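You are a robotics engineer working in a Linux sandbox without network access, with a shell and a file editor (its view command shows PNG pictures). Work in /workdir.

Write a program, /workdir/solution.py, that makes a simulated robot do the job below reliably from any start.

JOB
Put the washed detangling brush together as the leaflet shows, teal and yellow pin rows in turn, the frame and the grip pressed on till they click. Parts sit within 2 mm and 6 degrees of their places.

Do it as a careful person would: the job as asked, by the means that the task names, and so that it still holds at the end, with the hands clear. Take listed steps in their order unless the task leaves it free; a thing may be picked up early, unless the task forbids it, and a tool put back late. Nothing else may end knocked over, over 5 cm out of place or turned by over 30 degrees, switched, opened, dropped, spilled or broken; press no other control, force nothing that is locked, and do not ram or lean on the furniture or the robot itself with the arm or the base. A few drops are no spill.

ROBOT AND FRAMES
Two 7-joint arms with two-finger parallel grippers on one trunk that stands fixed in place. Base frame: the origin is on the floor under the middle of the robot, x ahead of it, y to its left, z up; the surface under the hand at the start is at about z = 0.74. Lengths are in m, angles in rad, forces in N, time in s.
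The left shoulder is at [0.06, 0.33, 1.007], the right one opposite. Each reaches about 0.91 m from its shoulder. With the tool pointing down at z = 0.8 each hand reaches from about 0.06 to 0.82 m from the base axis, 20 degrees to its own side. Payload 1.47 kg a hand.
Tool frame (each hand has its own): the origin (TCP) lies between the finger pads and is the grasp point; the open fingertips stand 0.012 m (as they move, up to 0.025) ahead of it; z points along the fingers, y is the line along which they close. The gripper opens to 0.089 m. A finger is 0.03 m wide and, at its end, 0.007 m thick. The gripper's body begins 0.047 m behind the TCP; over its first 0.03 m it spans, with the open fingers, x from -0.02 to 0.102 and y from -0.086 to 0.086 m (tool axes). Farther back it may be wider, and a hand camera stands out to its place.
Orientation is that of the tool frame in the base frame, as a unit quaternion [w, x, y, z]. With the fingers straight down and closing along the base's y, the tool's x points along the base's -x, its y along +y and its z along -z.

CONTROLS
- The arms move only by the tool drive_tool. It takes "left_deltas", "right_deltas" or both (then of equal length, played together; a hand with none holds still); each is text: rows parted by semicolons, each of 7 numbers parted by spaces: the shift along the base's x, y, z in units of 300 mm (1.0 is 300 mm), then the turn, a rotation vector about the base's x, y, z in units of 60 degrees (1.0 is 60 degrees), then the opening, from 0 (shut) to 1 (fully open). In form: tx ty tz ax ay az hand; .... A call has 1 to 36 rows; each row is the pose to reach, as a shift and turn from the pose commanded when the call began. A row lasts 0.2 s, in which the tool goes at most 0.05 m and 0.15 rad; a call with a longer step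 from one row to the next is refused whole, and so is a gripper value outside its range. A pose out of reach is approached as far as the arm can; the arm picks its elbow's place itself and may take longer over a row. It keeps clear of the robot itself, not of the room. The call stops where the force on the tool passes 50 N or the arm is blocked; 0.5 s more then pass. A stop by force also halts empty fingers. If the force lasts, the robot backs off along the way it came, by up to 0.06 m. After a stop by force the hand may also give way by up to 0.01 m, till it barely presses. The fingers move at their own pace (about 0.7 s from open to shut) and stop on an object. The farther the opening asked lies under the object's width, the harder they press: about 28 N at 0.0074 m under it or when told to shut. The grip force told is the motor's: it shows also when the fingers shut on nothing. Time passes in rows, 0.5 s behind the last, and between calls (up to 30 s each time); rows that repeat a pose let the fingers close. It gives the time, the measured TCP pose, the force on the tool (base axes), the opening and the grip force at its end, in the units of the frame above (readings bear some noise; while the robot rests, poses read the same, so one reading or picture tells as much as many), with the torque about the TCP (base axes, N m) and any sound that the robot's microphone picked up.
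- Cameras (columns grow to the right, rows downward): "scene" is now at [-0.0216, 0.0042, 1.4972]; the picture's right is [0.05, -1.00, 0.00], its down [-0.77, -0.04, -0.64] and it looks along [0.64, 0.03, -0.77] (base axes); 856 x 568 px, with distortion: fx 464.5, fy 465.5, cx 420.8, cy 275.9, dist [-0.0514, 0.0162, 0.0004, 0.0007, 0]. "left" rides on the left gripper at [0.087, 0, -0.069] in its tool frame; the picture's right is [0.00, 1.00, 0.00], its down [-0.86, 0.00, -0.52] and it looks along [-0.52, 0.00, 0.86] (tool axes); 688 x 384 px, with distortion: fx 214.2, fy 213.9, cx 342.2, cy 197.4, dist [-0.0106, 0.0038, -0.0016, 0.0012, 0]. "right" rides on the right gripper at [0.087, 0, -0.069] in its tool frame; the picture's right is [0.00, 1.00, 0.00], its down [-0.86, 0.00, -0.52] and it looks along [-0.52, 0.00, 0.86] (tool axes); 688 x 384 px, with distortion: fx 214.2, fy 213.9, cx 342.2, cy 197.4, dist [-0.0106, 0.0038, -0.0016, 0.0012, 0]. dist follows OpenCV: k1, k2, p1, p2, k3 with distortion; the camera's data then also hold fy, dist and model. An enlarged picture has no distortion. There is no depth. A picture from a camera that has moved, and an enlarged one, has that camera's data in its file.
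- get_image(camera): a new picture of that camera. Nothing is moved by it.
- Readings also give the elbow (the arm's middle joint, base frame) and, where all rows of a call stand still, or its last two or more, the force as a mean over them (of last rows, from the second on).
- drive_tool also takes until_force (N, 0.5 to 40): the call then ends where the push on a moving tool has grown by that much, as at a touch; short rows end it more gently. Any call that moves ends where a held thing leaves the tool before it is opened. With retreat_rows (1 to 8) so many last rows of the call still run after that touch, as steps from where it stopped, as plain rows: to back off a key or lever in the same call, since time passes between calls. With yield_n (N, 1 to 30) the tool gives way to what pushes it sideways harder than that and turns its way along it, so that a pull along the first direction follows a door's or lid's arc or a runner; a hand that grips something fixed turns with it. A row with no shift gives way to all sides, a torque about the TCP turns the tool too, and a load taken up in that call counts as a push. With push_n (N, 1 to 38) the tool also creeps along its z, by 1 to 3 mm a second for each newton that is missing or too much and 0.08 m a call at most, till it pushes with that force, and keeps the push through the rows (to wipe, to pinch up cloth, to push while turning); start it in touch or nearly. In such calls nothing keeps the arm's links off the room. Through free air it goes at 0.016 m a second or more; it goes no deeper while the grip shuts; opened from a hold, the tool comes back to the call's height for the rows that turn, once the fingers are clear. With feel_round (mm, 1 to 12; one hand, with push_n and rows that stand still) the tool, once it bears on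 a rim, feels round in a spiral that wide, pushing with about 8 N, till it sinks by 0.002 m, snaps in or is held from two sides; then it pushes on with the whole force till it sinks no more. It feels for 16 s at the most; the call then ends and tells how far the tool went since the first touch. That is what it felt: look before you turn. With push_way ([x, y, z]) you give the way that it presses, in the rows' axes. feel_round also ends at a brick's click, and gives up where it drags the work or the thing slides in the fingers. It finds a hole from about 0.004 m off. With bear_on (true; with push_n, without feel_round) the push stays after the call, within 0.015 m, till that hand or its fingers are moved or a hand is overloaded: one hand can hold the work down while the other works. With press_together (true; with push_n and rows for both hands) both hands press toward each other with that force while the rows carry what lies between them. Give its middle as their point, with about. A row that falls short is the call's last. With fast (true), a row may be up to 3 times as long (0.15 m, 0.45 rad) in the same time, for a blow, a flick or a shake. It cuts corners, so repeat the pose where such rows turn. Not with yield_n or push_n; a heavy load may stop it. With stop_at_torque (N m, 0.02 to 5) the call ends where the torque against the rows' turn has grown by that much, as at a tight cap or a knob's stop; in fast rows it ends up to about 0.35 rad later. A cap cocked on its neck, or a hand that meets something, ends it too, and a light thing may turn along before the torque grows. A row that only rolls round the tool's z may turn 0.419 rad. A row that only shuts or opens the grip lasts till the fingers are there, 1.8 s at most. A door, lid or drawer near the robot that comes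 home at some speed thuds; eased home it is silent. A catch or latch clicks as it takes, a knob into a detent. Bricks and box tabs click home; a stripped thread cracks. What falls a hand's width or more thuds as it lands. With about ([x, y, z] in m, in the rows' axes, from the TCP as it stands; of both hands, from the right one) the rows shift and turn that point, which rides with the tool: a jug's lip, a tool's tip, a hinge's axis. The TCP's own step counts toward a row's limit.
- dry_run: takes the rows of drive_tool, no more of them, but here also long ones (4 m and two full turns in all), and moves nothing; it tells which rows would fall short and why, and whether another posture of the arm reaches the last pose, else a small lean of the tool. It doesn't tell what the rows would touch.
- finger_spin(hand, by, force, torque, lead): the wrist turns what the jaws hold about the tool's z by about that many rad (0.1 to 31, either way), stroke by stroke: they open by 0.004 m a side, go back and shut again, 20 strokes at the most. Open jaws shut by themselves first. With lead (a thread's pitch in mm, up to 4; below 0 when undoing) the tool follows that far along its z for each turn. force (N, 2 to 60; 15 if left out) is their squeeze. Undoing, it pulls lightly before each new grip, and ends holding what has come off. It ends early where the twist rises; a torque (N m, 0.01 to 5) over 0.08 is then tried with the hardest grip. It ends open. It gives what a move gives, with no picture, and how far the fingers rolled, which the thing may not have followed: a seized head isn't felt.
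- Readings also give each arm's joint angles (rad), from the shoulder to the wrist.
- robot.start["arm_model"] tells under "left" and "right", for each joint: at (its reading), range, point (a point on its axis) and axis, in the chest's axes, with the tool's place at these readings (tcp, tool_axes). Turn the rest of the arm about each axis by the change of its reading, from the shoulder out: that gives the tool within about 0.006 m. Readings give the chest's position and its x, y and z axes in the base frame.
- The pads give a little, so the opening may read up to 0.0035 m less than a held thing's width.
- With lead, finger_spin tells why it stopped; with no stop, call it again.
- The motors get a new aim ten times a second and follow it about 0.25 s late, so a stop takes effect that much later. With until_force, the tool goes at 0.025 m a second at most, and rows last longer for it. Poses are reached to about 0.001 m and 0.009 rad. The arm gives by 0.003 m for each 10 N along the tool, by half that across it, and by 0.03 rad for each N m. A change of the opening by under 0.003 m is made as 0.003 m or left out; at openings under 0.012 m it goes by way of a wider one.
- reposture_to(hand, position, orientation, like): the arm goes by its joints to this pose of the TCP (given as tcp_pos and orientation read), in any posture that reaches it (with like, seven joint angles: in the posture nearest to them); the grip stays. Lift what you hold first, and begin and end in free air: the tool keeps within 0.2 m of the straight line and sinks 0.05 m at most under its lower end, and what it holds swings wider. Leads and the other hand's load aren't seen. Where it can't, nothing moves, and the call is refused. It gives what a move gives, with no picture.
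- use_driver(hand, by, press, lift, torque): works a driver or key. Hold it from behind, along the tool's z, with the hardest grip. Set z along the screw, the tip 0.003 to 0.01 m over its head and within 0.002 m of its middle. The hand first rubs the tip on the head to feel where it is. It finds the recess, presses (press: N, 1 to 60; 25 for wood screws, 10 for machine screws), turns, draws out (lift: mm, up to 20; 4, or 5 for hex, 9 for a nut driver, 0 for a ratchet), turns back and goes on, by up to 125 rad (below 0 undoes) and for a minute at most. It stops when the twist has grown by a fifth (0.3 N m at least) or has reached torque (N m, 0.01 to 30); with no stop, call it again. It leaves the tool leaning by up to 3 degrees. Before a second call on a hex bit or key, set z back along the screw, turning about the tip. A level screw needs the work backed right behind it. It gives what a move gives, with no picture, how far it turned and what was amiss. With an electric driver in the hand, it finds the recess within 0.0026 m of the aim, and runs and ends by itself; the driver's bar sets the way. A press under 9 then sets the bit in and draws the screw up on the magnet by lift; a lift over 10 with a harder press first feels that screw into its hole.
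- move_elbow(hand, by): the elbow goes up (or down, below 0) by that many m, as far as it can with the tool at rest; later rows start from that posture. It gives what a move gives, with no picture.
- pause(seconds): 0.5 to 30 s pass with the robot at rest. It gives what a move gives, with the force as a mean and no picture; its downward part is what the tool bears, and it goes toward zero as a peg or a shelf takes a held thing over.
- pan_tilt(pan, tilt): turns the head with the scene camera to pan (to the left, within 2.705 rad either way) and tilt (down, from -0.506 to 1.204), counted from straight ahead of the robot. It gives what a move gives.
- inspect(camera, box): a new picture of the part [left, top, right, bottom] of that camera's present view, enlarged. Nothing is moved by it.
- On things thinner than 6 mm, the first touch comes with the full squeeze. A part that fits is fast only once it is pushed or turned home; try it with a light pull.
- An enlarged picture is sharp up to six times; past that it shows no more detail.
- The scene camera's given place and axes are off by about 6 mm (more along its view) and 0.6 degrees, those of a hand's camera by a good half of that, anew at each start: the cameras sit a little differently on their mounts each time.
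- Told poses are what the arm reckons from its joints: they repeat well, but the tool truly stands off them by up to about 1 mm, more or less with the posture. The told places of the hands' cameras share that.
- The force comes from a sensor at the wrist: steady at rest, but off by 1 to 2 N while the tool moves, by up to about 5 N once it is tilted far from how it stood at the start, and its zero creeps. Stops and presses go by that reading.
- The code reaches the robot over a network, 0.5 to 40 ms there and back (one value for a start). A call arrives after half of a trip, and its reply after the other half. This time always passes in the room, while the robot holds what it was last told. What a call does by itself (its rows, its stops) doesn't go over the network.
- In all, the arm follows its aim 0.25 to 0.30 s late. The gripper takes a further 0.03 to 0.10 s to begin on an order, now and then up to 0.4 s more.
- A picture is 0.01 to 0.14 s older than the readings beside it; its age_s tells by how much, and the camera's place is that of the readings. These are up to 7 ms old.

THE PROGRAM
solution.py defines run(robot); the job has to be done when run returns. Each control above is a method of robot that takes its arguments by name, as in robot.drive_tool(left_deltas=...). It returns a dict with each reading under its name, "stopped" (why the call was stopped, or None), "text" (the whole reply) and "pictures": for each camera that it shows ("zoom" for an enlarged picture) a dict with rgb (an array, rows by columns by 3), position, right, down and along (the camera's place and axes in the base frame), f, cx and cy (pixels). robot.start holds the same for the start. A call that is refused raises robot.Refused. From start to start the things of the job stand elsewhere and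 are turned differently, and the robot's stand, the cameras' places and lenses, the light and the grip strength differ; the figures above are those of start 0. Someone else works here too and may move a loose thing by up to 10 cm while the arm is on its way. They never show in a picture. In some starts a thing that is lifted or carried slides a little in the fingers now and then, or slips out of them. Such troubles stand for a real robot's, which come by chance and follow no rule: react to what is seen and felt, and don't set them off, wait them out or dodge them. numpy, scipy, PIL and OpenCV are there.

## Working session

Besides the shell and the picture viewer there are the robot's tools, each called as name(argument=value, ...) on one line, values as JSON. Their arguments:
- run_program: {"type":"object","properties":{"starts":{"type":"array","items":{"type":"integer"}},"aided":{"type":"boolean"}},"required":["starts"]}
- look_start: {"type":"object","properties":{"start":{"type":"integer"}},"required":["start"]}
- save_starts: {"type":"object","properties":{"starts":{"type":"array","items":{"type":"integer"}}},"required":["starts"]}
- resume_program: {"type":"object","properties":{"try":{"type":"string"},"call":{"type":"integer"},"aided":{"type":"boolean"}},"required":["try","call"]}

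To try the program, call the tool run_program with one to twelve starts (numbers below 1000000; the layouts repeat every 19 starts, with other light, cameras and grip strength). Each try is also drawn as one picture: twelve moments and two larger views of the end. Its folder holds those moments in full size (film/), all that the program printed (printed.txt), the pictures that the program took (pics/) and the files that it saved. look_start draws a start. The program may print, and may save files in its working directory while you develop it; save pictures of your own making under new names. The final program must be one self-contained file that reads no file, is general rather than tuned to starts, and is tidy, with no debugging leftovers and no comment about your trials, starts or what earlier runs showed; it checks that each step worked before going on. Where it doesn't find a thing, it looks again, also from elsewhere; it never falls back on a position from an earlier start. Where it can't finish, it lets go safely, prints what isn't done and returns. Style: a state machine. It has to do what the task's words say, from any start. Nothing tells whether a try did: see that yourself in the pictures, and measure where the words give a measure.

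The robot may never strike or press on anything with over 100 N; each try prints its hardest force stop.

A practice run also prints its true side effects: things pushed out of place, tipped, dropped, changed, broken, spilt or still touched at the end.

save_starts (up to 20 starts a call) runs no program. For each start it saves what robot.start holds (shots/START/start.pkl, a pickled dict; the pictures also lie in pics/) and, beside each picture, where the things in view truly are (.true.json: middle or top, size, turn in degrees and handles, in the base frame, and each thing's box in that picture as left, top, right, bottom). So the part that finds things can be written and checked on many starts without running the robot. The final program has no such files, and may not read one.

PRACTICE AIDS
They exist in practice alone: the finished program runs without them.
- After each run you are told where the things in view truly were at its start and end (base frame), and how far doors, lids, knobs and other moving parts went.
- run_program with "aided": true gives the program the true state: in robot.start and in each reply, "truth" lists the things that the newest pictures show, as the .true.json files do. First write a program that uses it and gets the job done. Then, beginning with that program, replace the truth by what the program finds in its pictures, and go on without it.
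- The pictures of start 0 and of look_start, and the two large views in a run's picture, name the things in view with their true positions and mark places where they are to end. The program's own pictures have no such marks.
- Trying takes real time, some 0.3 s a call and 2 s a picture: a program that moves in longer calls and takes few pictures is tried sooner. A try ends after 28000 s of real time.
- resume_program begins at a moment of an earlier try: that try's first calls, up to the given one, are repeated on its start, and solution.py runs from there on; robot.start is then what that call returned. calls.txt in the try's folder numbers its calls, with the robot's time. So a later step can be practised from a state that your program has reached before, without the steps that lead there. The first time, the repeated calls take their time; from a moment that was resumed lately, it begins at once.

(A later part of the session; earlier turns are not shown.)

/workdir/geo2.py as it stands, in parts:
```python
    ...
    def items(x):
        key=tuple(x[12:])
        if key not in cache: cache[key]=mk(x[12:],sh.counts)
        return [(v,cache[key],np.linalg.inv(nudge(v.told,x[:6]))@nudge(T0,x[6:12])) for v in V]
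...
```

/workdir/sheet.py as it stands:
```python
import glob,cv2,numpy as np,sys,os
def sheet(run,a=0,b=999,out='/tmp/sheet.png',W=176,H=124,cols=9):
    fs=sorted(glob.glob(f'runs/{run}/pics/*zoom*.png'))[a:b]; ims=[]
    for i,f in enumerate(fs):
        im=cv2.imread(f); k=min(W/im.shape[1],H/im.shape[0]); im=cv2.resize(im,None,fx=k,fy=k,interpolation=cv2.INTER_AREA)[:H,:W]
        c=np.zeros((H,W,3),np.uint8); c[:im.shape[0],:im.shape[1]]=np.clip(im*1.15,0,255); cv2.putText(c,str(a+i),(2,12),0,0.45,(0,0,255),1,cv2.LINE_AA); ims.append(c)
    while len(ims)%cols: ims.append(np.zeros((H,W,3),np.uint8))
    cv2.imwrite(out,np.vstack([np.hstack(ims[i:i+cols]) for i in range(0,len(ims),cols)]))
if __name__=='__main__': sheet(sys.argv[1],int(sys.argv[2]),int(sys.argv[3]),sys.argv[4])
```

run_program(starts=[110,111,112,113,114,115,116,117,118,119], aided=false)

```text
start 110: the program ran to its end; ended at 624 s after 417 calls; force stops 0; side effects: none; picture: runs/036_start110/film.png
truly, at the start (base frame, m): brush back middle [0.654, 0.232, 0.748], turned 120.0 degrees; slotted pad middle [0.393, 0.447, 0.745], turned -93.0 degrees; long pin row middle [0.551, 0.052, 0.763], turned -98.0 degrees; short pin row middle [0.65, 0.038, 0.76], turned -98.0 degrees; long pin row middle [0.543, -0.003, 0.763], turned -98.0 degrees; short pin row middle [0.642, -0.017, 0.76], turned -98.0 degrees; long pin row middle [0.536, -0.057, 0.763], turned -98.0 degrees; short pin row middle [0.635, -0.071, 0.76], turned -98.0 degrees; long pin row middle [0.528, -0.112, 0.763], turned -98.0 degrees; grey frame middle [0.661, 0.541, 0.759], turned -80.0 degrees; handle grip middle [0.766, 0.619, 0.755], turned -3.0 degrees; parts board middle [0.628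, -0.05, 0.747], turned -98.0 degrees
truly, at the end (base frame, m): brush back middle [0.412, 0.074, 0.747], turned 90.0 degrees; slotted pad middle [0.412, 0.02, 0.753], turned 90.0 degrees; long pin row middle [0.412, 0.06, 0.766], turned -90.0 degrees; short pin row middle [0.412, 0.047, 0.763], turned -90.0 degrees; long pin row middle [0.412, 0.034, 0.766], turned -90.0 degrees; short pin row middle [0.412, 0.021, 0.763], turned -90.0 degrees; long pin row middle [0.412, 0.008, 0.766], turned -90.0 degrees; short pin row middle [0.411, -0.005, 0.763], turned -90.0 degrees; long pin row middle [0.411, -0.018, 0.766], turned -90.0 degrees; grey frame middle [0.412, 0.021, 0.76], turned 89.0 degrees; handle grip middle [0.412, 0.134, 0.756], turned 90.0 degrees; parts board middle [0.646, 0.569, 0.747], turned -80.0 degrees

start 111: the program ran to its end; ended at 666 s after 443 calls; force stops 0; side effects: none; picture: runs/036_start111/film.png
truly, at the start (base frame, m): brush back middle [0.669, 0.052, 0.748], turned -172.0 degrees; slotted pad middle [0.549, 0.323, 0.751], turned 100.0 degrees; long pin row middle [0.608, -0.158, 0.763], turned -95.0 degrees; short pin row middle [0.707, -0.166, 0.76], turned -95.0 degrees; long pin row middle [0.603, -0.213, 0.763], turned -95.0 degrees; short pin row middle [0.703, -0.221, 0.76], turned -95.0 degrees; long pin row middle [0.598, -0.267, 0.763], turned -95.0 degrees; short pin row middle [0.698, -0.276, 0.76], turned -95.0 degrees; long pin row middle [0.594, -0.322, 0.763], turned -95.0 degrees; grey frame middle [0.725, 0.295, 0.759], turned -90.0 degrees; handle grip middle [0.661, 0.288, 0.755], turned -68.0 degrees; parts board middle [0.715, 0.325, 0.747], turned -90.0 degrees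; parts board middle [0.69, -0.255, 0.747], turned -95.0 degrees
truly, at the end (base frame, m): brush back middle [0.458, 0.044, 0.747], turned 89.0 degrees; slotted pad middle [0.457, -0.009, 0.753], turned 89.0 degrees; long pin row middle [0.458, 0.029, 0.766], turned -91.0 degrees; short pin row middle [0.456, -0.035, 0.763], turned -91.0 degrees; long pin row middle [0.457, 0.004, 0.766], turned -91.0 degrees; short pin row middle [0.457, -0.009, 0.763], turned -91.0 degrees; long pin row middle [0.457, -0.022, 0.766], turned -91.0 degrees; short pin row middle [0.457, 0.017, 0.763], turned -91.0 degrees; long pin row middle [0.456, -0.048, 0.766], turned -91.0 degrees; grey frame middle [0.457, -0.009, 0.76], turned -91.0 degrees; handle grip middle [0.459, 0.104, 0.756], turned -91.0 degrees; parts board middle [0.715, 0.326, 0.747], turned -90.0 degrees; parts board middle [0.69, -0.255, 0.747], turned -95.0 degrees; folded teal t-shirt middle [0.553, 0.746, 0.769], turned -89.0 degrees

start 112: the program ran to its end; ended at 629 s after 424 calls; force stops 0; side effects: none; picture: runs/036_start112/film.png
truly, at the start (base frame, m): brush back middle [0.613, 0.022, 0.748], turned 102.0 degrees; slotted pad middle [0.466, 0.257, 0.753], turned -133.0 degrees; long pin row middle [0.517, -0.163, 0.763], turned -98.0 degrees; short pin row middle [0.616, -0.177, 0.76], turned -98.0 degrees; long pin row middle [0.51, -0.218, 0.763], turned -98.0 degrees; short pin row middle [0.609, -0.232, 0.76], turned -98.0 degrees; long pin row middle [0.502, -0.272, 0.763], turned -98.0 degrees; short pin row middle [0.601, -0.286, 0.76], turned -98.0 degrees; long pin row middle [0.495, -0.327, 0.763], turned -98.0 degrees; grey frame middle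 [0.606, 0.342, 0.759], turned -85.0 degrees; handle grip middle [0.664, 0.356, 0.755], turned -104.0 degrees; parts board middle [0.594, -0.265, 0.747], turned -98.0 degrees
truly, at the end (base frame, m): brush back middle [0.454, 0.06, 0.747], turned 89.0 degrees; slotted pad middle [0.453, 0.006, 0.753], turned 89.0 degrees; long pin row middle [0.454, 0.019, 0.766], turned -91.0 degrees; short pin row middle [0.454, 0.033, 0.763], turned -91.0 degrees; long pin row middle [0.453, -0.007, 0.766], turned -91.0 degrees; short pin row middle [0.453, 0.006, 0.763], turned -91.0 degrees; long pin row middle [0.453, -0.033, 0.766], turned -91.0 degrees; short pin row middle [0.453, -0.02, 0.763], turned -91.0 degrees; long pin row middle [0.454, 0.045, 0.766], turned -91.0 degrees; grey frame middle [0.453, 0.006, 0.76], turned -91.0 degrees; handle grip middle [0.455, 0.119, 0.756], turned 89.0 degrees; parts board middle [0.595, 0.375, 0.747], turned -84.0 degrees; parts board middle [0.594, -0.265, 0.747], turned -98.0 degrees; folded teal t-shirt middle [0.453, 0.746, 0.769], turned -89.0 degrees

start 113: the program ran to its end; ended at 582 s after 393 calls; force stops 0; side effects: none; picture: runs/036_start113/film.png
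truly, at the start (base frame, m): brush back middle [0.628, 0.206, 0.748], turned 179.0 degrees; slotted pad middle [0.474, 0.419, 0.752], turned -18.0 degrees; long pin row middle [0.571, 0.014, 0.763], turned -92.0 degrees; short pin row middle [0.671, 0.011, 0.76], turned -92.0 degrees; long pin row middle [0.569, -0.041, 0.763], turned -92.0 degrees; short pin row middle [0.669, -0.044, 0.76], turned -92.0 degrees; long pin row middle [0.568, -0.096, 0.763], turned -92.0 degrees; short pin row middle [0.668, -0.099, 0.76], turned -92.0 degrees; long pin row middle [0.566, -0.151, 0.763], turned -92.0 degrees; grey frame middle [0.628, 0.528, 0.759], turned -75.0 degrees; handle grip middle [0.71, 0.649, 0.755], turned -177.0 degrees; parts board middle [0.611, 0.555, 0.747], turned -75.0 degrees; parts board middle [0.658, -0.079, 0.747], turned -92.0 degrees
truly, at the end (base frame, m): brush back middle [0.44, 0.056, 0.747], turned 89.0 degrees; slotted pad middle [0.44, 0.002, 0.753], turned -90.0 degrees; long pin row middle [0.44, 0.042, 0.766], turned -91.0 degrees; short pin row middle [0.44, 0.028, 0.763], turned -90.0 degrees; long pin row middle [0.439, 0.016, 0.766], turned -90.0 degrees; short pin row middle [0.439, 0.003, 0.763], turned -91.0 degrees; long pin row middle [0.439, -0.01, 0.766], turned -91.0 degrees; short pin row middle [0.439, -0.023, 0.763], turned -91.0 degrees; long pin row middle [0.439, -0.036, 0.766], turned -90.0 degrees; grey frame middle [0.44, 0.003, 0.76], turned 90.0 degrees; handle grip middle [0.441, 0.116, 0.756], turned 89.0 degrees; parts board middle [0.611, 0.555, 0.747], turned -75.0 degrees

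start 114: the program ran to its end; ended at 545 s after 368 calls; force stops 0; side effects: none; picture: runs/036_start114/film.png
truly, at the start (base frame, m): brush back middle [0.582, 0.053, 0.748], turned -141.0 degrees; slotted pad middle [0.479, 0.253, 0.753], turned 159.0 degrees; long pin row middle [0.524, -0.135, 0.763], turned -91.0 degrees; short pin row middle [0.624, -0.137, 0.76], turned -91.0 degrees; long pin row middle [0.523, -0.19, 0.763], turned -91.0 degrees; short pin row middle [0.623, -0.192, 0.76], turned -91.0 degrees; long pin row middle [0.522, -0.245, 0.763], turned -91.0 degrees; short pin row middle [0.621, -0.247, 0.76], turned -91.0 degrees; long pin row middle [0.52, -0.3, 0.763], turned -91.0 degrees; grey frame middle [0.585, 0.314, 0.759], turned -82.0 degrees; handle grip middle [0.729, 0.314, 0.755], turned -164.0 degrees; parts board middle [0.57, 0.342, 0.747], turned -82.0 degrees; parts board middle [0.612, -0.227, 0.747], turned -91.0 degrees; leaflet middle [0.894, 0.032, 0.873], turned -92.0 degrees
truly, at the end (base frame, m): brush back middle [0.414, 0.036, 0.747], turned 90.0 degrees; slotted pad middle [0.413, -0.018, 0.753], turned 90.0 degrees; long pin row middle [0.413, -0.056, 0.766], turned -90.0 degrees; short pin row middle [0.413, 0.009, 0.763], turned -91.0 degrees; long pin row middle [0.413, -0.03, 0.766], turned -90.0 degrees; short pin row middle [0.413, -0.018, 0.763], turned -90.0 degrees; long pin row middle [0.413, -0.004, 0.766], turned -90.0 degrees; short pin row middle [0.413, -0.044, 0.763], turned -91.0 degrees; long pin row middle [0.414, 0.021, 0.766], turned -90.0 degrees; grey frame middle [0.413, -0.017, 0.76], turned -90.0 degrees; handle grip middle [0.414, 0.096, 0.756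], turned 90.0 degrees; parts board middle [0.57, 0.342, 0.747], turned -82.0 degrees; parts board middle [0.612, -0.227, 0.747], turned -91.0 degrees; folded teal t-shirt middle [0.453, 0.746, 0.769], turned -89.0 degrees

start 115: the program ran to its end; ended at 542 s after 371 calls; force stops 0; side effects: none; picture: runs/036_start115/film.png
truly, at the start (base frame, m): brush back middle [0.595, 0.172, 0.748], turned 164.0 degrees; slotted pad middle [0.402, 0.268, 0.75], turned -95.0 degrees; long pin row middle [0.494, -0.114, 0.763], turned -93.0 degrees; short pin row middle [0.594, -0.12, 0.76], turned -93.0 degrees; long pin row middle [0.491, -0.169, 0.763], turned -93.0 degrees; short pin row middle [0.591, -0.175, 0.76], turned -93.0 degrees; long pin row middle [0.488, -0.224, 0.763], turned -93.0 degrees; short pin row middle [0.588, -0.23, 0.76], turned -93.0 degrees; long pin row middle [0.485, -0.279, 0.763], turned -93.0 degrees; grey frame middle [0.586, 0.376, 0.759], turned -89.0 degrees; handle grip middle [0.714, 0.379, 0.755], turned 31.0 degrees; parts board middle [0.579, -0.209, 0.747], turned -93.0 degrees
truly, at the end (base frame, m): brush back middle [0.381, 0.052, 0.747], turned 89.0 degrees; slotted pad middle [0.38, -0.002, 0.753], turned -91.0 degrees; long pin row middle [0.381, 0.037, 0.766], turned -91.0 degrees; short pin row middle [0.38, -0.028, 0.763], turned -91.0 degrees; long pin row middle [0.38, 0.011, 0.766], turned -91.0 degrees; short pin row middle [0.38, -0.002, 0.763], turned -91.0 degrees; long pin row middle [0.38, -0.015, 0.766], turned -91.0 degrees; short pin row middle [0.381, 0.024, 0.763], turned -91.0 degrees; long pin row middle [0.379, -0.041, 0.766], turned -91.0 degrees; grey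 frame middle [0.38, -0.002, 0.76], turned 89.0 degrees; handle grip middle [0.382, 0.111, 0.756], turned 89.0 degrees; parts board middle [0.576, 0.406, 0.747], turned -89.0 degrees; parts board middle [0.579, -0.209, 0.747], turned -93.0 degrees

start 116: the program ran to its end; ended at 545 s after 368 calls; force stops 0; side effects: none; picture: runs/036_start116/film.png
truly, at the start (base frame, m): brush back middle [0.558, 0.183, 0.748], turned -159.0 degrees; slotted pad middle [0.453, 0.478, 0.753], turned 178.0 degrees; long pin row middle [0.517, -0.043, 0.763], turned -100.0 degrees; short pin row middle [0.615, -0.06, 0.76], turned -100.0 degrees; long pin row middle [0.507, -0.097, 0.763], turned -100.0 degrees; short pin row middle [0.606, -0.114, 0.76], turned -100.0 degrees; long pin row middle [0.498, -0.151, 0.763], turned -100.0 degrees; short pin row middle [0.597, -0.168, 0.76], turned -100.0 degrees; long pin row middle [0.489, -0.206, 0.763], turned -100.0 degrees; grey frame middle [0.593, 0.403, 0.759], turned -92.0 degrees; handle grip middle [0.732, 0.39, 0.755], turned 116.0 degrees; parts board middle [0.584, 0.434, 0.747], turned -92.0 degrees; parts board middle [0.59, -0.147, 0.747], turned -100.0 degrees
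truly, at the end (base frame, m): brush back middle [0.386, 0.058, 0.747], turned 90.0 degrees; slotted pad middle [0.386, 0.004, 0.753], turned 90.0 degrees; long pin row middle [0.386, 0.043, 0.766], turned -91.0 degrees; short pin row middle [0.387, 0.03, 0.763], turned -91.0 degrees; long pin row middle [0.386, 0.017, 0.766], turned -90.0 degrees; short pin row middle [0.386, -0.022, 0.763], turned -90.0 degrees; long pin row middle [0.386, -0.009, 0.766], turned -91.0 degrees; short pin row middle [0.386, 0.004, 0.763], turned -90.0 degrees; long pin row middle [0.386, -0.035, 0.766], turned -90.0 degrees; grey frame middle [0.386, 0.005, 0.76], turned 89.0 degrees; handle grip middle [0.387, 0.118, 0.756], turned 90.0 degrees; parts board middle [0.584, 0.434, 0.747], turned -92.0 degrees; parts board middle [0.59, -0.147, 0.747], turned -100.0 degrees

start 117: the program ran to its end; ended at 664 s after 441 calls; force stops 0; side effects: none; picture: runs/036_start117/film.png
truly, at the start (base frame, m): brush back middle [0.646, 0.066, 0.748], turned -62.0 degrees; slotted pad middle [0.512, 0.388, 0.753], turned 45.0 degrees; long pin row middle [0.57, -0.119, 0.763], turned -88.0 degrees; short pin row middle [0.669, -0.116, 0.76], turned -88.0 degrees; long pin row middle [0.571, -0.174, 0.763], turned -88.0 degrees; short pin row middle [0.671, -0.171, 0.76], turned -88.0 degrees; long pin row middle [0.573, -0.229, 0.763], turned -88.0 degrees; short pin row middle [0.673, -0.226, 0.76], turned -88.0 degrees; long pin row middle [0.575, -0.284, 0.763], turned -88.0 degrees; grey frame middle [0.652, 0.315, 0.759], turned -88.0 degrees; handle grip middle [0.727, 0.347, 0.755], turned -33.0 degrees; parts board middle [0.662, -0.206,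 0.747], turned -88.0 degrees; parts board middle [0.641, 0.345, 0.747], turned -88.0 degrees
truly, at the end (base frame, m): brush back middle [0.461, 0.059, 0.747], turned 89.0 degrees; slotted pad middle [0.461, 0.005, 0.753], turned -91.0 degrees; long pin row middle [0.461, 0.018, 0.766], turned -91.0 degrees; short pin row middle [0.46, -0.021, 0.763], turned -90.0 degrees; long pin row middle [0.461, -0.008, 0.766], turned -91.0 degrees; short pin row middle [0.461, 0.005, 0.763], turned -91.0 degrees; long pin row middle [0.461, -0.034, 0.766], turned -90.0 degrees; short pin row middle [0.461, 0.031, 0.763], turned -91.0 degrees; long pin row middle [0.461, 0.044, 0.766], turned -91.0 degrees; grey frame middle [0.461, 0.005, 0.76], turned -91.0 degrees; handle grip middle [0.462, 0.118, 0.756], turned 89.0 degrees; parts board middle [0.641, 0.344, 0.747], turned -88.0 degrees; parts board middle [0.662, -0.206, 0.747], turned -88.0 degrees

start 118: the program ran to its end; ended at 643 s after 438 calls; force stops 0; side effects: none; picture: runs/036_start118/film.png
truly, at the start (base frame, m): brush back middle [0.539, 0.06, 0.748], turned -136.0 degrees; slotted pad middle [0.494, 0.428, 0.753], turned 124.0 degrees; long pin row middle [0.503, -0.123, 0.763], turned -89.0 degrees; short pin row middle [0.603, -0.122, 0.76], turned -89.0 degrees; long pin row middle [0.504, -0.178, 0.763], turned -89.0 degrees; short pin row middle [0.604, -0.177, 0.76], turned -89.0 degrees; long pin row middle [0.504, -0.233, 0.763], turned -89.0 degrees; short pin row middle [0.604, -0.232, 0.76], turned -89.0 degrees; long pin row middle [0.505, -0.288, 0.763], turned -89.0 degrees; grey frame middle [0.575, 0.315, 0.759], turned -106.0 degrees;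 handle grip middle [0.683, 0.379, 0.755], turned 138.0 degrees; parts board middle [0.594, -0.212, 0.747], turned -89.0 degrees; parts board middle [0.574, 0.347, 0.747], turned -106.0 degrees
truly, at the end (base frame, m): brush back middle [0.409, 0.064, 0.747], turned 88.0 degrees; slotted pad middle [0.407, 0.01, 0.753], turned 89.0 degrees; long pin row middle [0.408, 0.049, 0.766], turned -91.0 degrees; short pin row middle [0.407, -0.016, 0.763], turned -91.0 degrees; long pin row middle [0.408, 0.024, 0.766], turned -91.0 degrees; short pin row middle [0.408, 0.01, 0.763], turned -91.0 degrees; long pin row middle [0.407, -0.003, 0.766], turned -92.0 degrees; short pin row middle [0.408, 0.036, 0.763], turned -91.0 degrees; long pin row middle [0.407, -0.029, 0.766], turned -91.0 degrees; grey frame middle [0.407, 0.011, 0.76], turned 89.0 degrees; handle grip middle [0.41, 0.124, 0.756], turned 88.0 degrees; parts board middle [0.574, 0.347, 0.747], turned -106.0 degrees; parts board middle [0.594, -0.211, 0.747], turned -89.0 degrees

start 119: the program ran to its end; ended at 623 s after 423 calls; force stops 0; side effects: none; picture: runs/036_start119/film.png
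truly, at the start (base frame, m): brush back middle [0.641, 0.156, 0.748], turned -74.0 degrees; slotted pad middle [0.557, 0.509, 0.753], turned -103.0 degrees; long pin row middle [0.573, -0.048, 0.763], turned -88.0 degrees; short pin row middle [0.673, -0.044, 0.76], turned -88.0 degrees; long pin row middle [0.575, -0.103, 0.763], turned -88.0 degrees; short pin row middle [0.675, -0.099, 0.76], turned -88.0 degrees; long pin row middle [0.576, -0.158, 0.763], turned -88.0 degrees; short pin row middle [0.676, -0.154, 0.76], turned -88.0 degrees; long pin row middle [0.578, -0.213, 0.763], turned -88.0 degrees; grey frame middle [0.663, 0.407, 0.759], turned -95.0 degrees; handle grip middle [0.743, 0.436, 0.755], turned -149.0 degrees; parts board middle [0.656, 0.438, 0.747], turned -95.0 degrees
truly, at the end (base frame, m): brush back middle [0.452, 0.059, 0.747], turned 90.0 degrees; slotted pad middle [0.452, 0.005, 0.753], turned 90.0 degrees; long pin row middle [0.452, 0.044, 0.766], turned -90.0 degrees; short pin row middle [0.452, 0.005, 0.763], turned -90.0 degrees; long pin row middle [0.452, 0.018, 0.766], turned -90.0 degrees; short pin row middle [0.452, -0.021, 0.763], turned -90.0 degrees; long pin row middle [0.452, -0.008, 0.766], turned -90.0 degrees; short pin row middle [0.452, 0.031, 0.763], turned -90.0 degrees; long pin row middle [0.452, -0.034, 0.766], turned -90.0 degrees; grey frame middle [0.452, 0.005, 0.76], turned 90.0 degrees; handle grip middle [0.452, 0.118, 0.756], turned 90.0 degrees; parts board middle [0.655, 0.437, 0.747], turned -95.0 degrees
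```

```bash
cd /workdir; md5sum solution.py runs/036_start110/solution.py | cut -c1-8; cat runs/036_start*/printed.txt | wc -c; python3 - <<'EOF'
import numpy as np
# reported true ends (mm, deg): back, pad, T Y T Y T Y T, frame, grip
E={110:"412 74 90;412 20 90;412 60 -90;412 47 -90;412 34 -90;412 21 -90;412 8 -90;411 -5 -90;411 -18 -90;412 21 89;412 134 90",
111:"458 44 89;457 -9 89;458 29 -91;456 -35 -91;457 4 -91;457 -9 -91;457 -22 -91;457 17 -91;456 -48 -91;457 -9 -91;459 104 -91",
112:"454 60 89;453 6 89;454 19 -91;454 33 -91;453 -7 -91;453 6 -91;453 -33 -91;453 -20 -91;454 45 -91;453 6 -91;455 119 89",
113:"440 56 89;440 2 -90;440 42 -91;440 28 -90;439 16 -90;439 3 -91;439 -10 -91;439 -23 -91;439 -36 -90;440 3 90;441 116 89",
114:"414 36 90;413 -18 90;413 -56 -90;413 9 -91;413 -30 -90;413 -18 -90;413 -4 -90;413 -44 -91;414 21 -90;413 -17 -90;414 96 90",
115:"381 52 89;380 -2 -91;381 37 -91;380 -28 -91;380 11 -91;380 -2 -91;380 -15 -91;381 24 -91;379 -41 -91;380 -2 89;382 111 89",
116:"386 58 90;386 4 90;386 43 -91;387 30 -91;386 17 -90;386 -22 -90;386 -9 -91;386 4 -90;386 -35 -90;386 5 89;387 118 90",
117:"461 59 89;461 5 -91;461 18 -91;460 -21 -90;461 -8 -91;461 5 -91;461 -34 -90;461 31 -91;461 44 -91;461 5 -91;462 118 89",
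118:"409 64 88;407 10 89;408 49 -91;407 -16 -91;408 24 -91;408 10 -91;407 -3 -92;408 36 -91;407 -29 -91;407 11 89;410 124 88",
119:"452 59 90;452 5 90;452 44 -90;452 5 -90;452 18 -90;452 -21 -90;452 -8 -90;452 31 -90;452 -34 -90;452 5 90;452 118 90"}
for s,t in E.items():
    a=np.array([r.split() for r in t.split(';')],float); d=np.array([np.cos(np.radians(a[0,2])),np.sin(np.radians(a[0,2]))]); head=a[0,:2]-53.7*d
    T=a[2:9:2]; Y=a[3:8:2]; P=np.vstack([a[1:2],T[T[:,1].argsort()],Y[Y[:,1].argsort()],a[9:]])
    want=head+np.outer([0,-39,-13,13,39,-26,0,26,0,113.4],d)
    print(s,'worst %.1f mm %.0f deg'%(np.linalg.norm(P[:,:2]-want,axis=1).max(),abs((P[:,2]-a[0,2]+90)%180-90).max()),end='; ')
EOF
echo; for s in $(seq 110 119); do echo -n "$s:$(ls runs/036_start$s/pics/*zoom*.png | wc -l) "; done; python3 - <<'EOF'
from sheet import sheet
import cv2,numpy as np
def multi(starts,out):
    L=[]
    for s in starts:
        sheet(f'036_start{s}',0,140,'/tmp/a.png',W=112,H=66,cols=14); a=cv2.imread('/tmp/a.png'); bar=np.full((14,a.shape[1],3),255,np.uint8); cv2.putText(bar,str(s),(2,12),0,0.45,(0,0,0),1); L+=[bar,a]
    cv2.imwrite(out,np.vstack(L))
multi([110,111],'/tmp/m1.png'); multi([112,113],'/tmp/m2.png'); multi([117,118],'/tmp/m3.png'); multi([119,115],'/tmp/m4.png'); multi([114,116],'/tmp/m5.png')
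EOF
```

```text
d8318f21
d8318f21
0
110 worst 1.2 mm 1 deg; 111 worst 0.9 mm 0 deg; 112 worst 0.8 mm 0 deg; 113 worst 1.2 mm 1 deg; 114 worst 1.2 mm 1 deg; 115 worst 0.7 mm 0 deg; 116 worst 1.0 mm 1 deg; 117 worst 1.6 mm 1 deg; 118 worst 1.3 mm 1 deg; 119 worst 0.7 mm 0 deg; 
110:93 111:103 112:99 113:90 114:85 115:85 116:88 117:109 118:102 119:101 
```

View /tmp/m1.png

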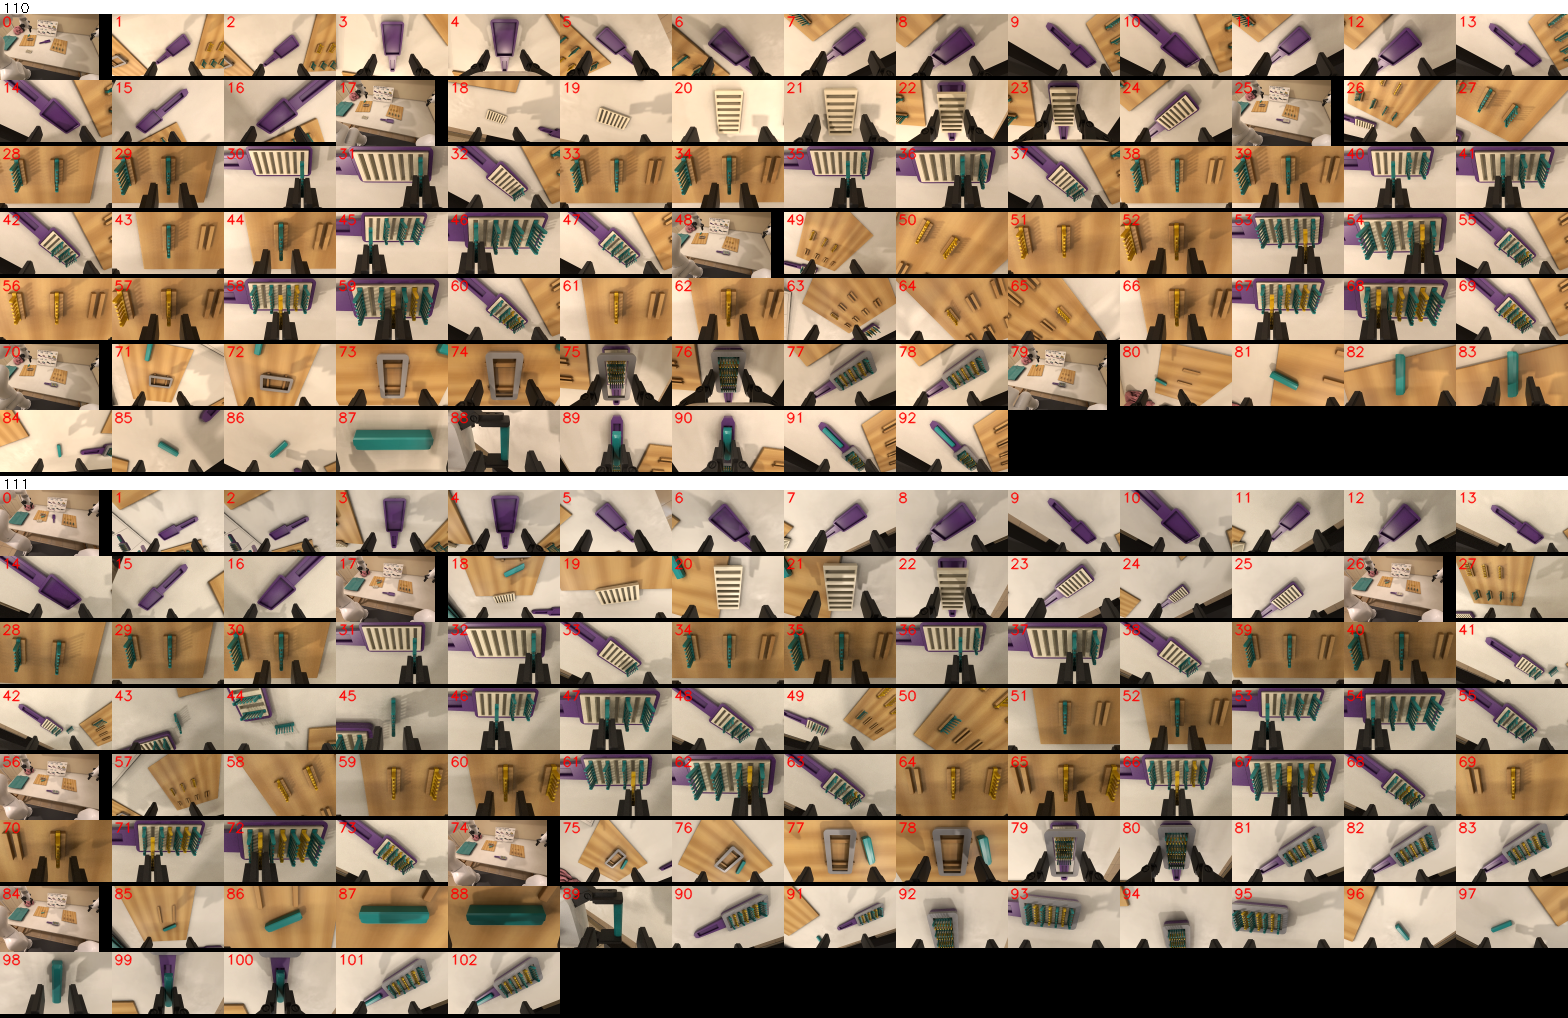

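View /tmp/m2.png

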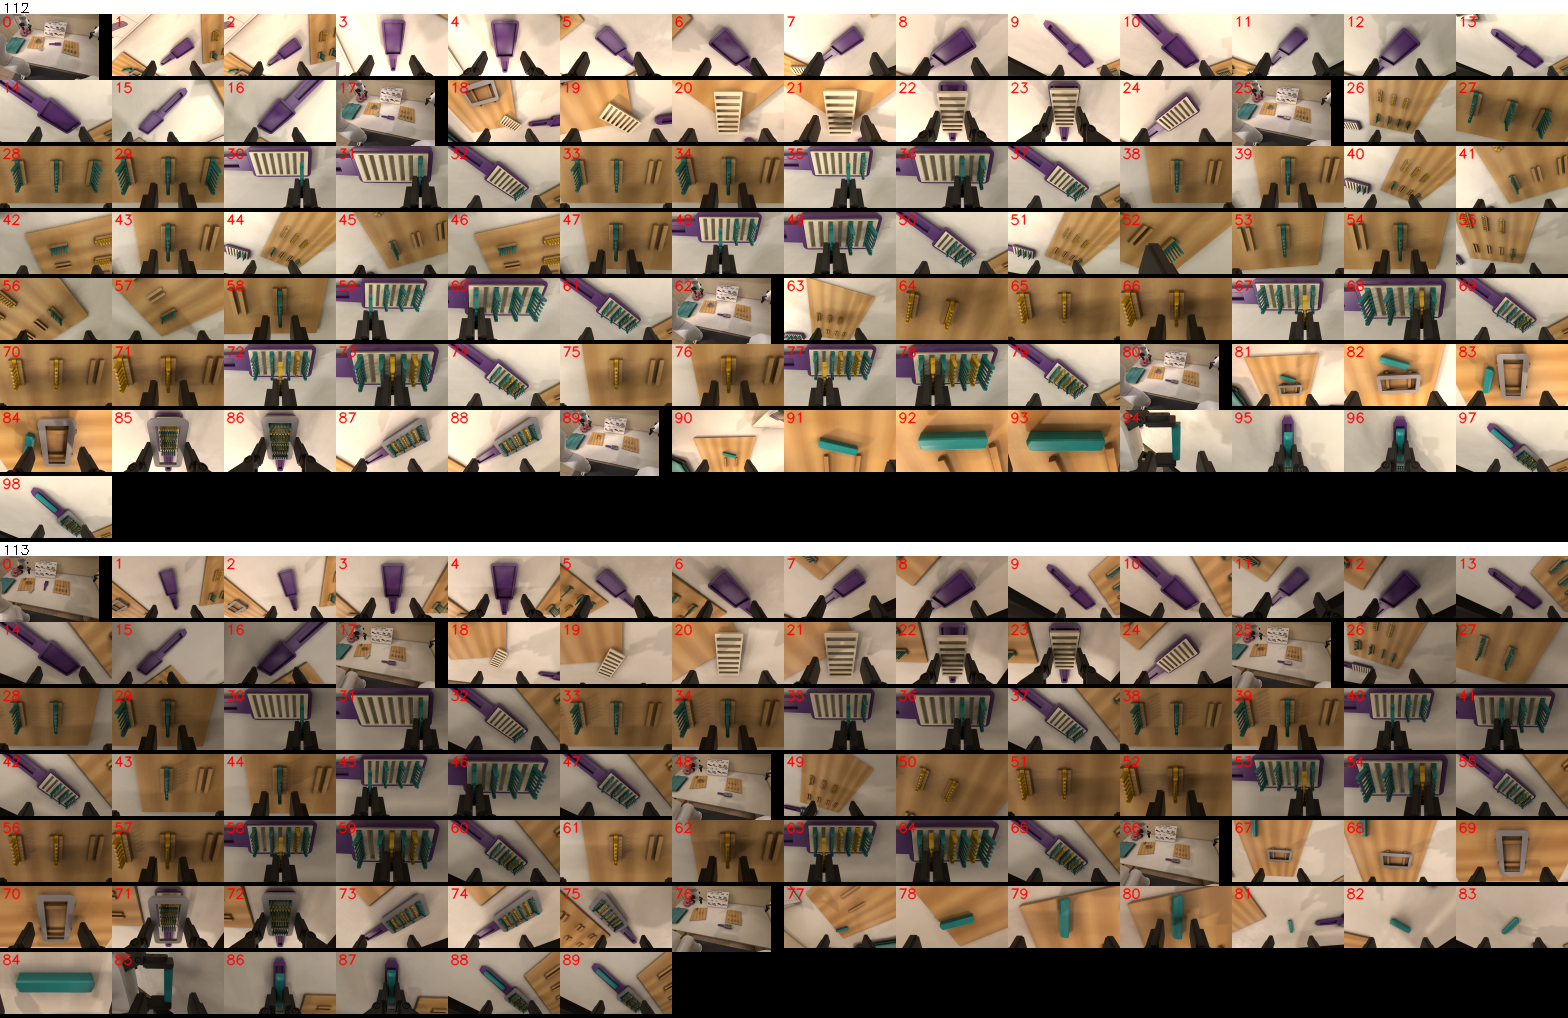

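View /tmp/m3.png

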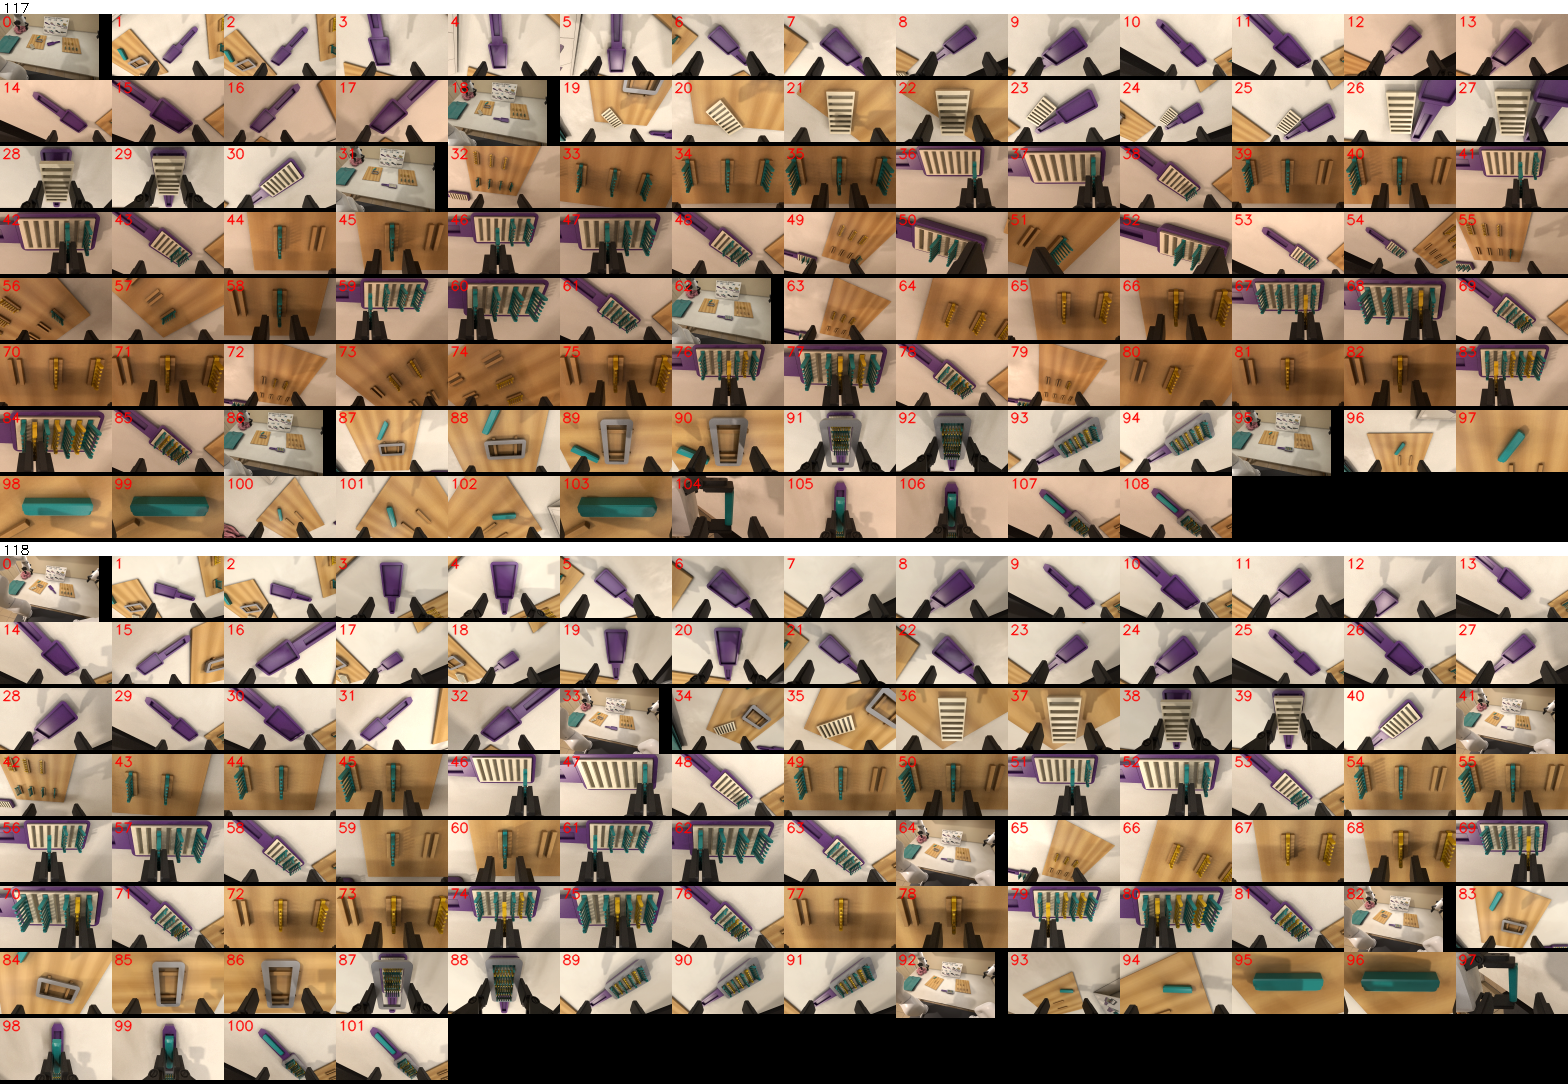

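View /tmp/m4.png

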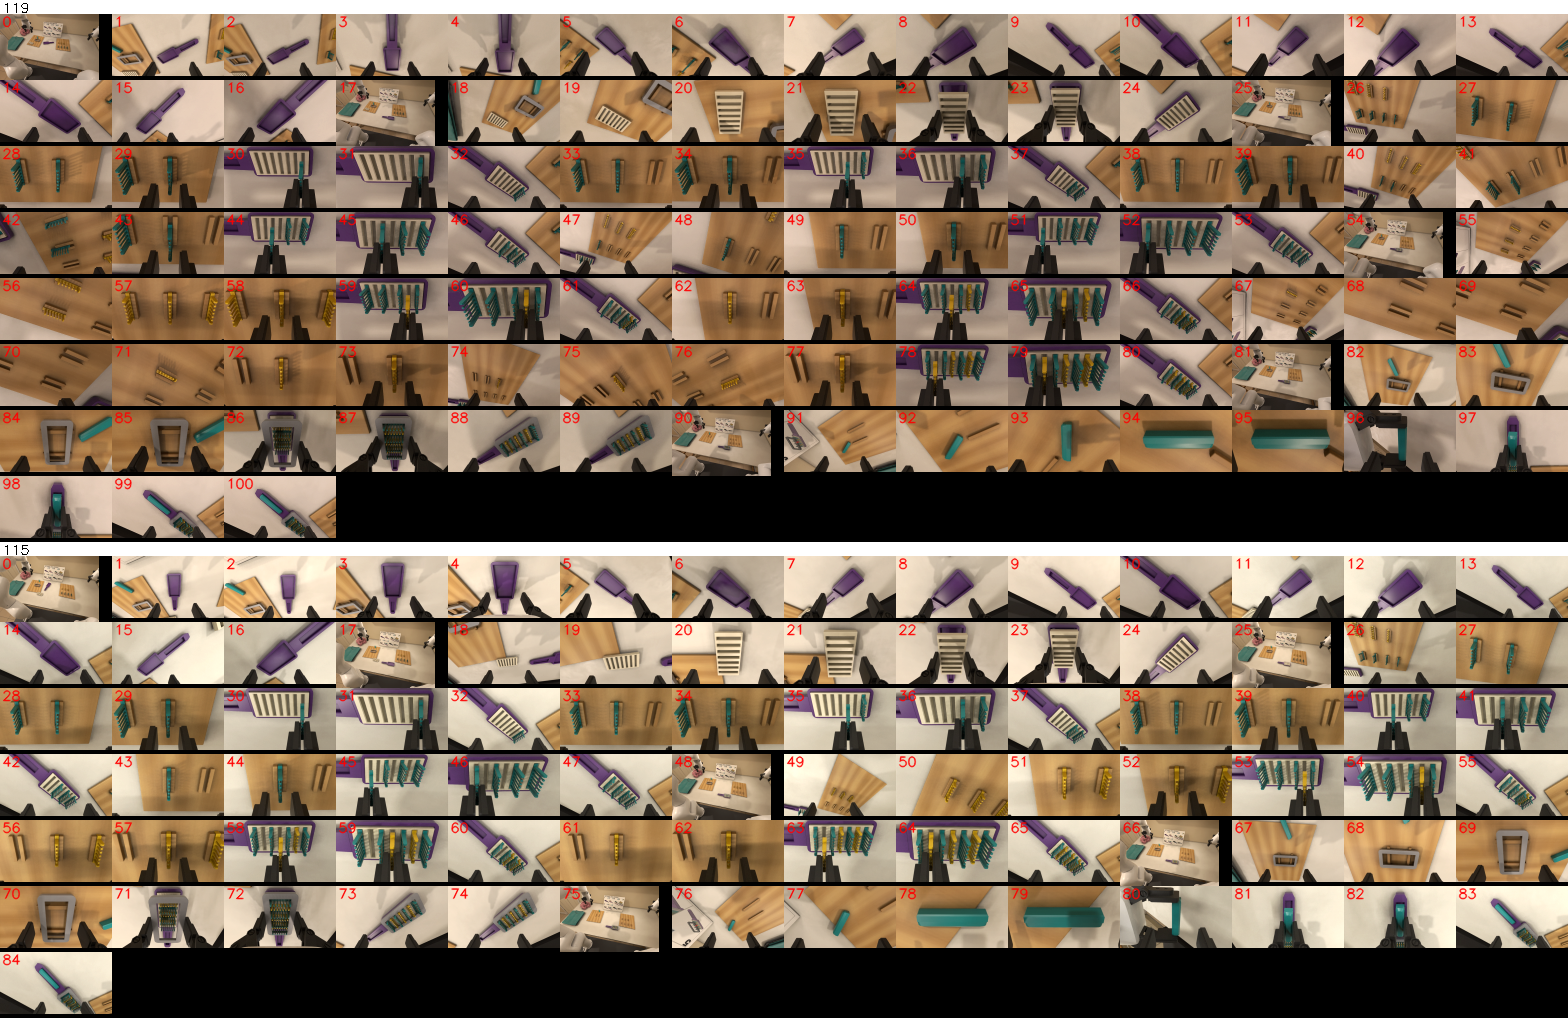

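View /tmp/m5.png

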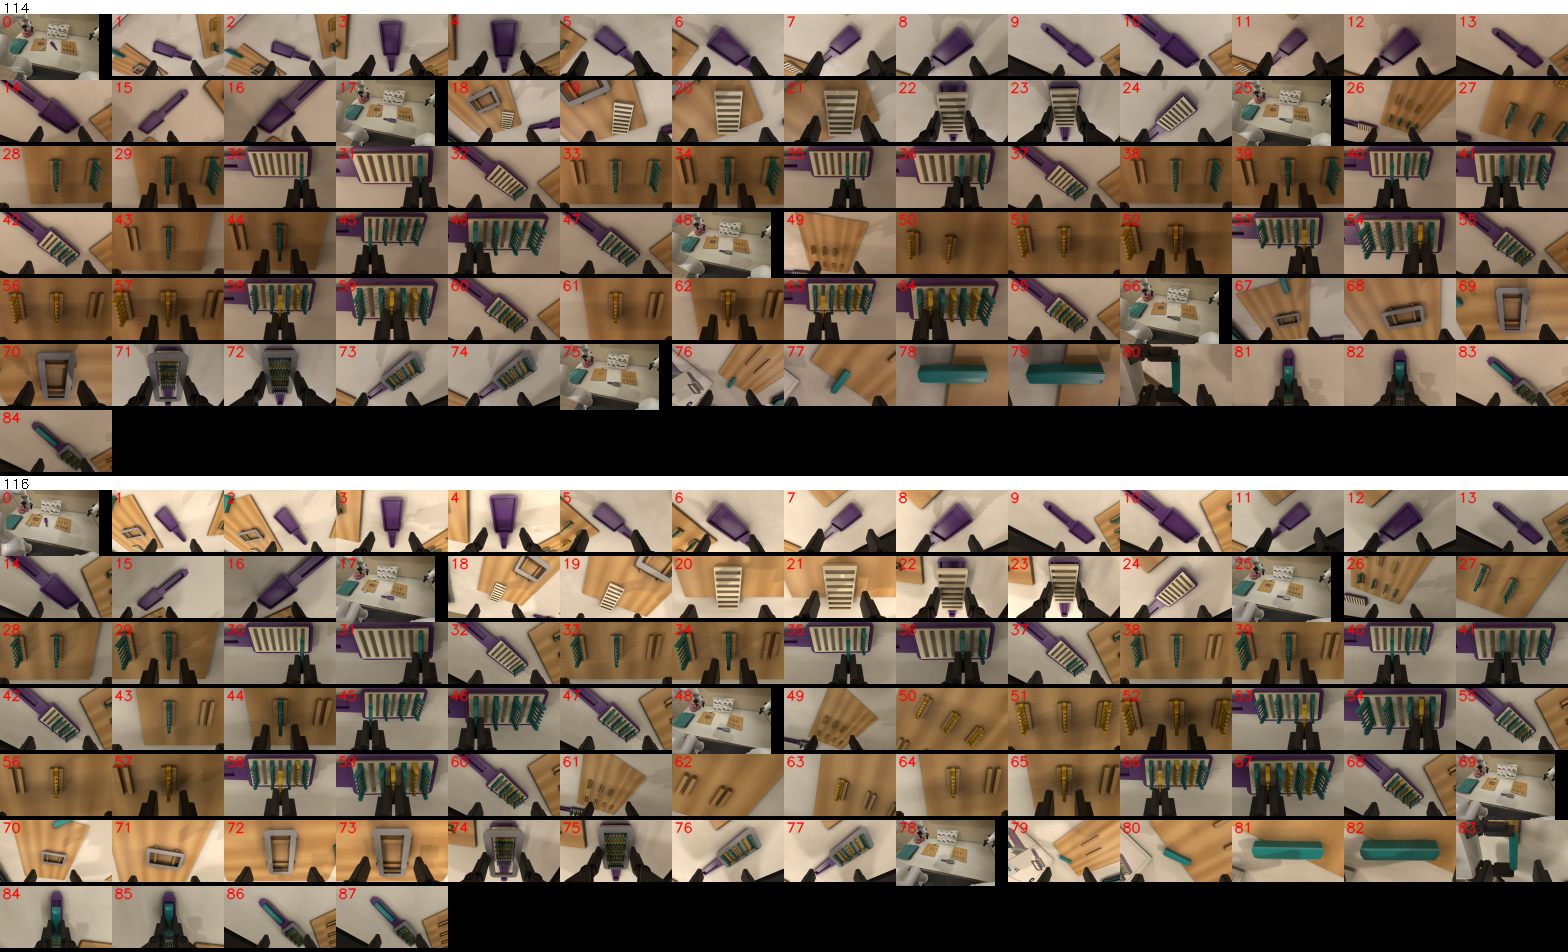

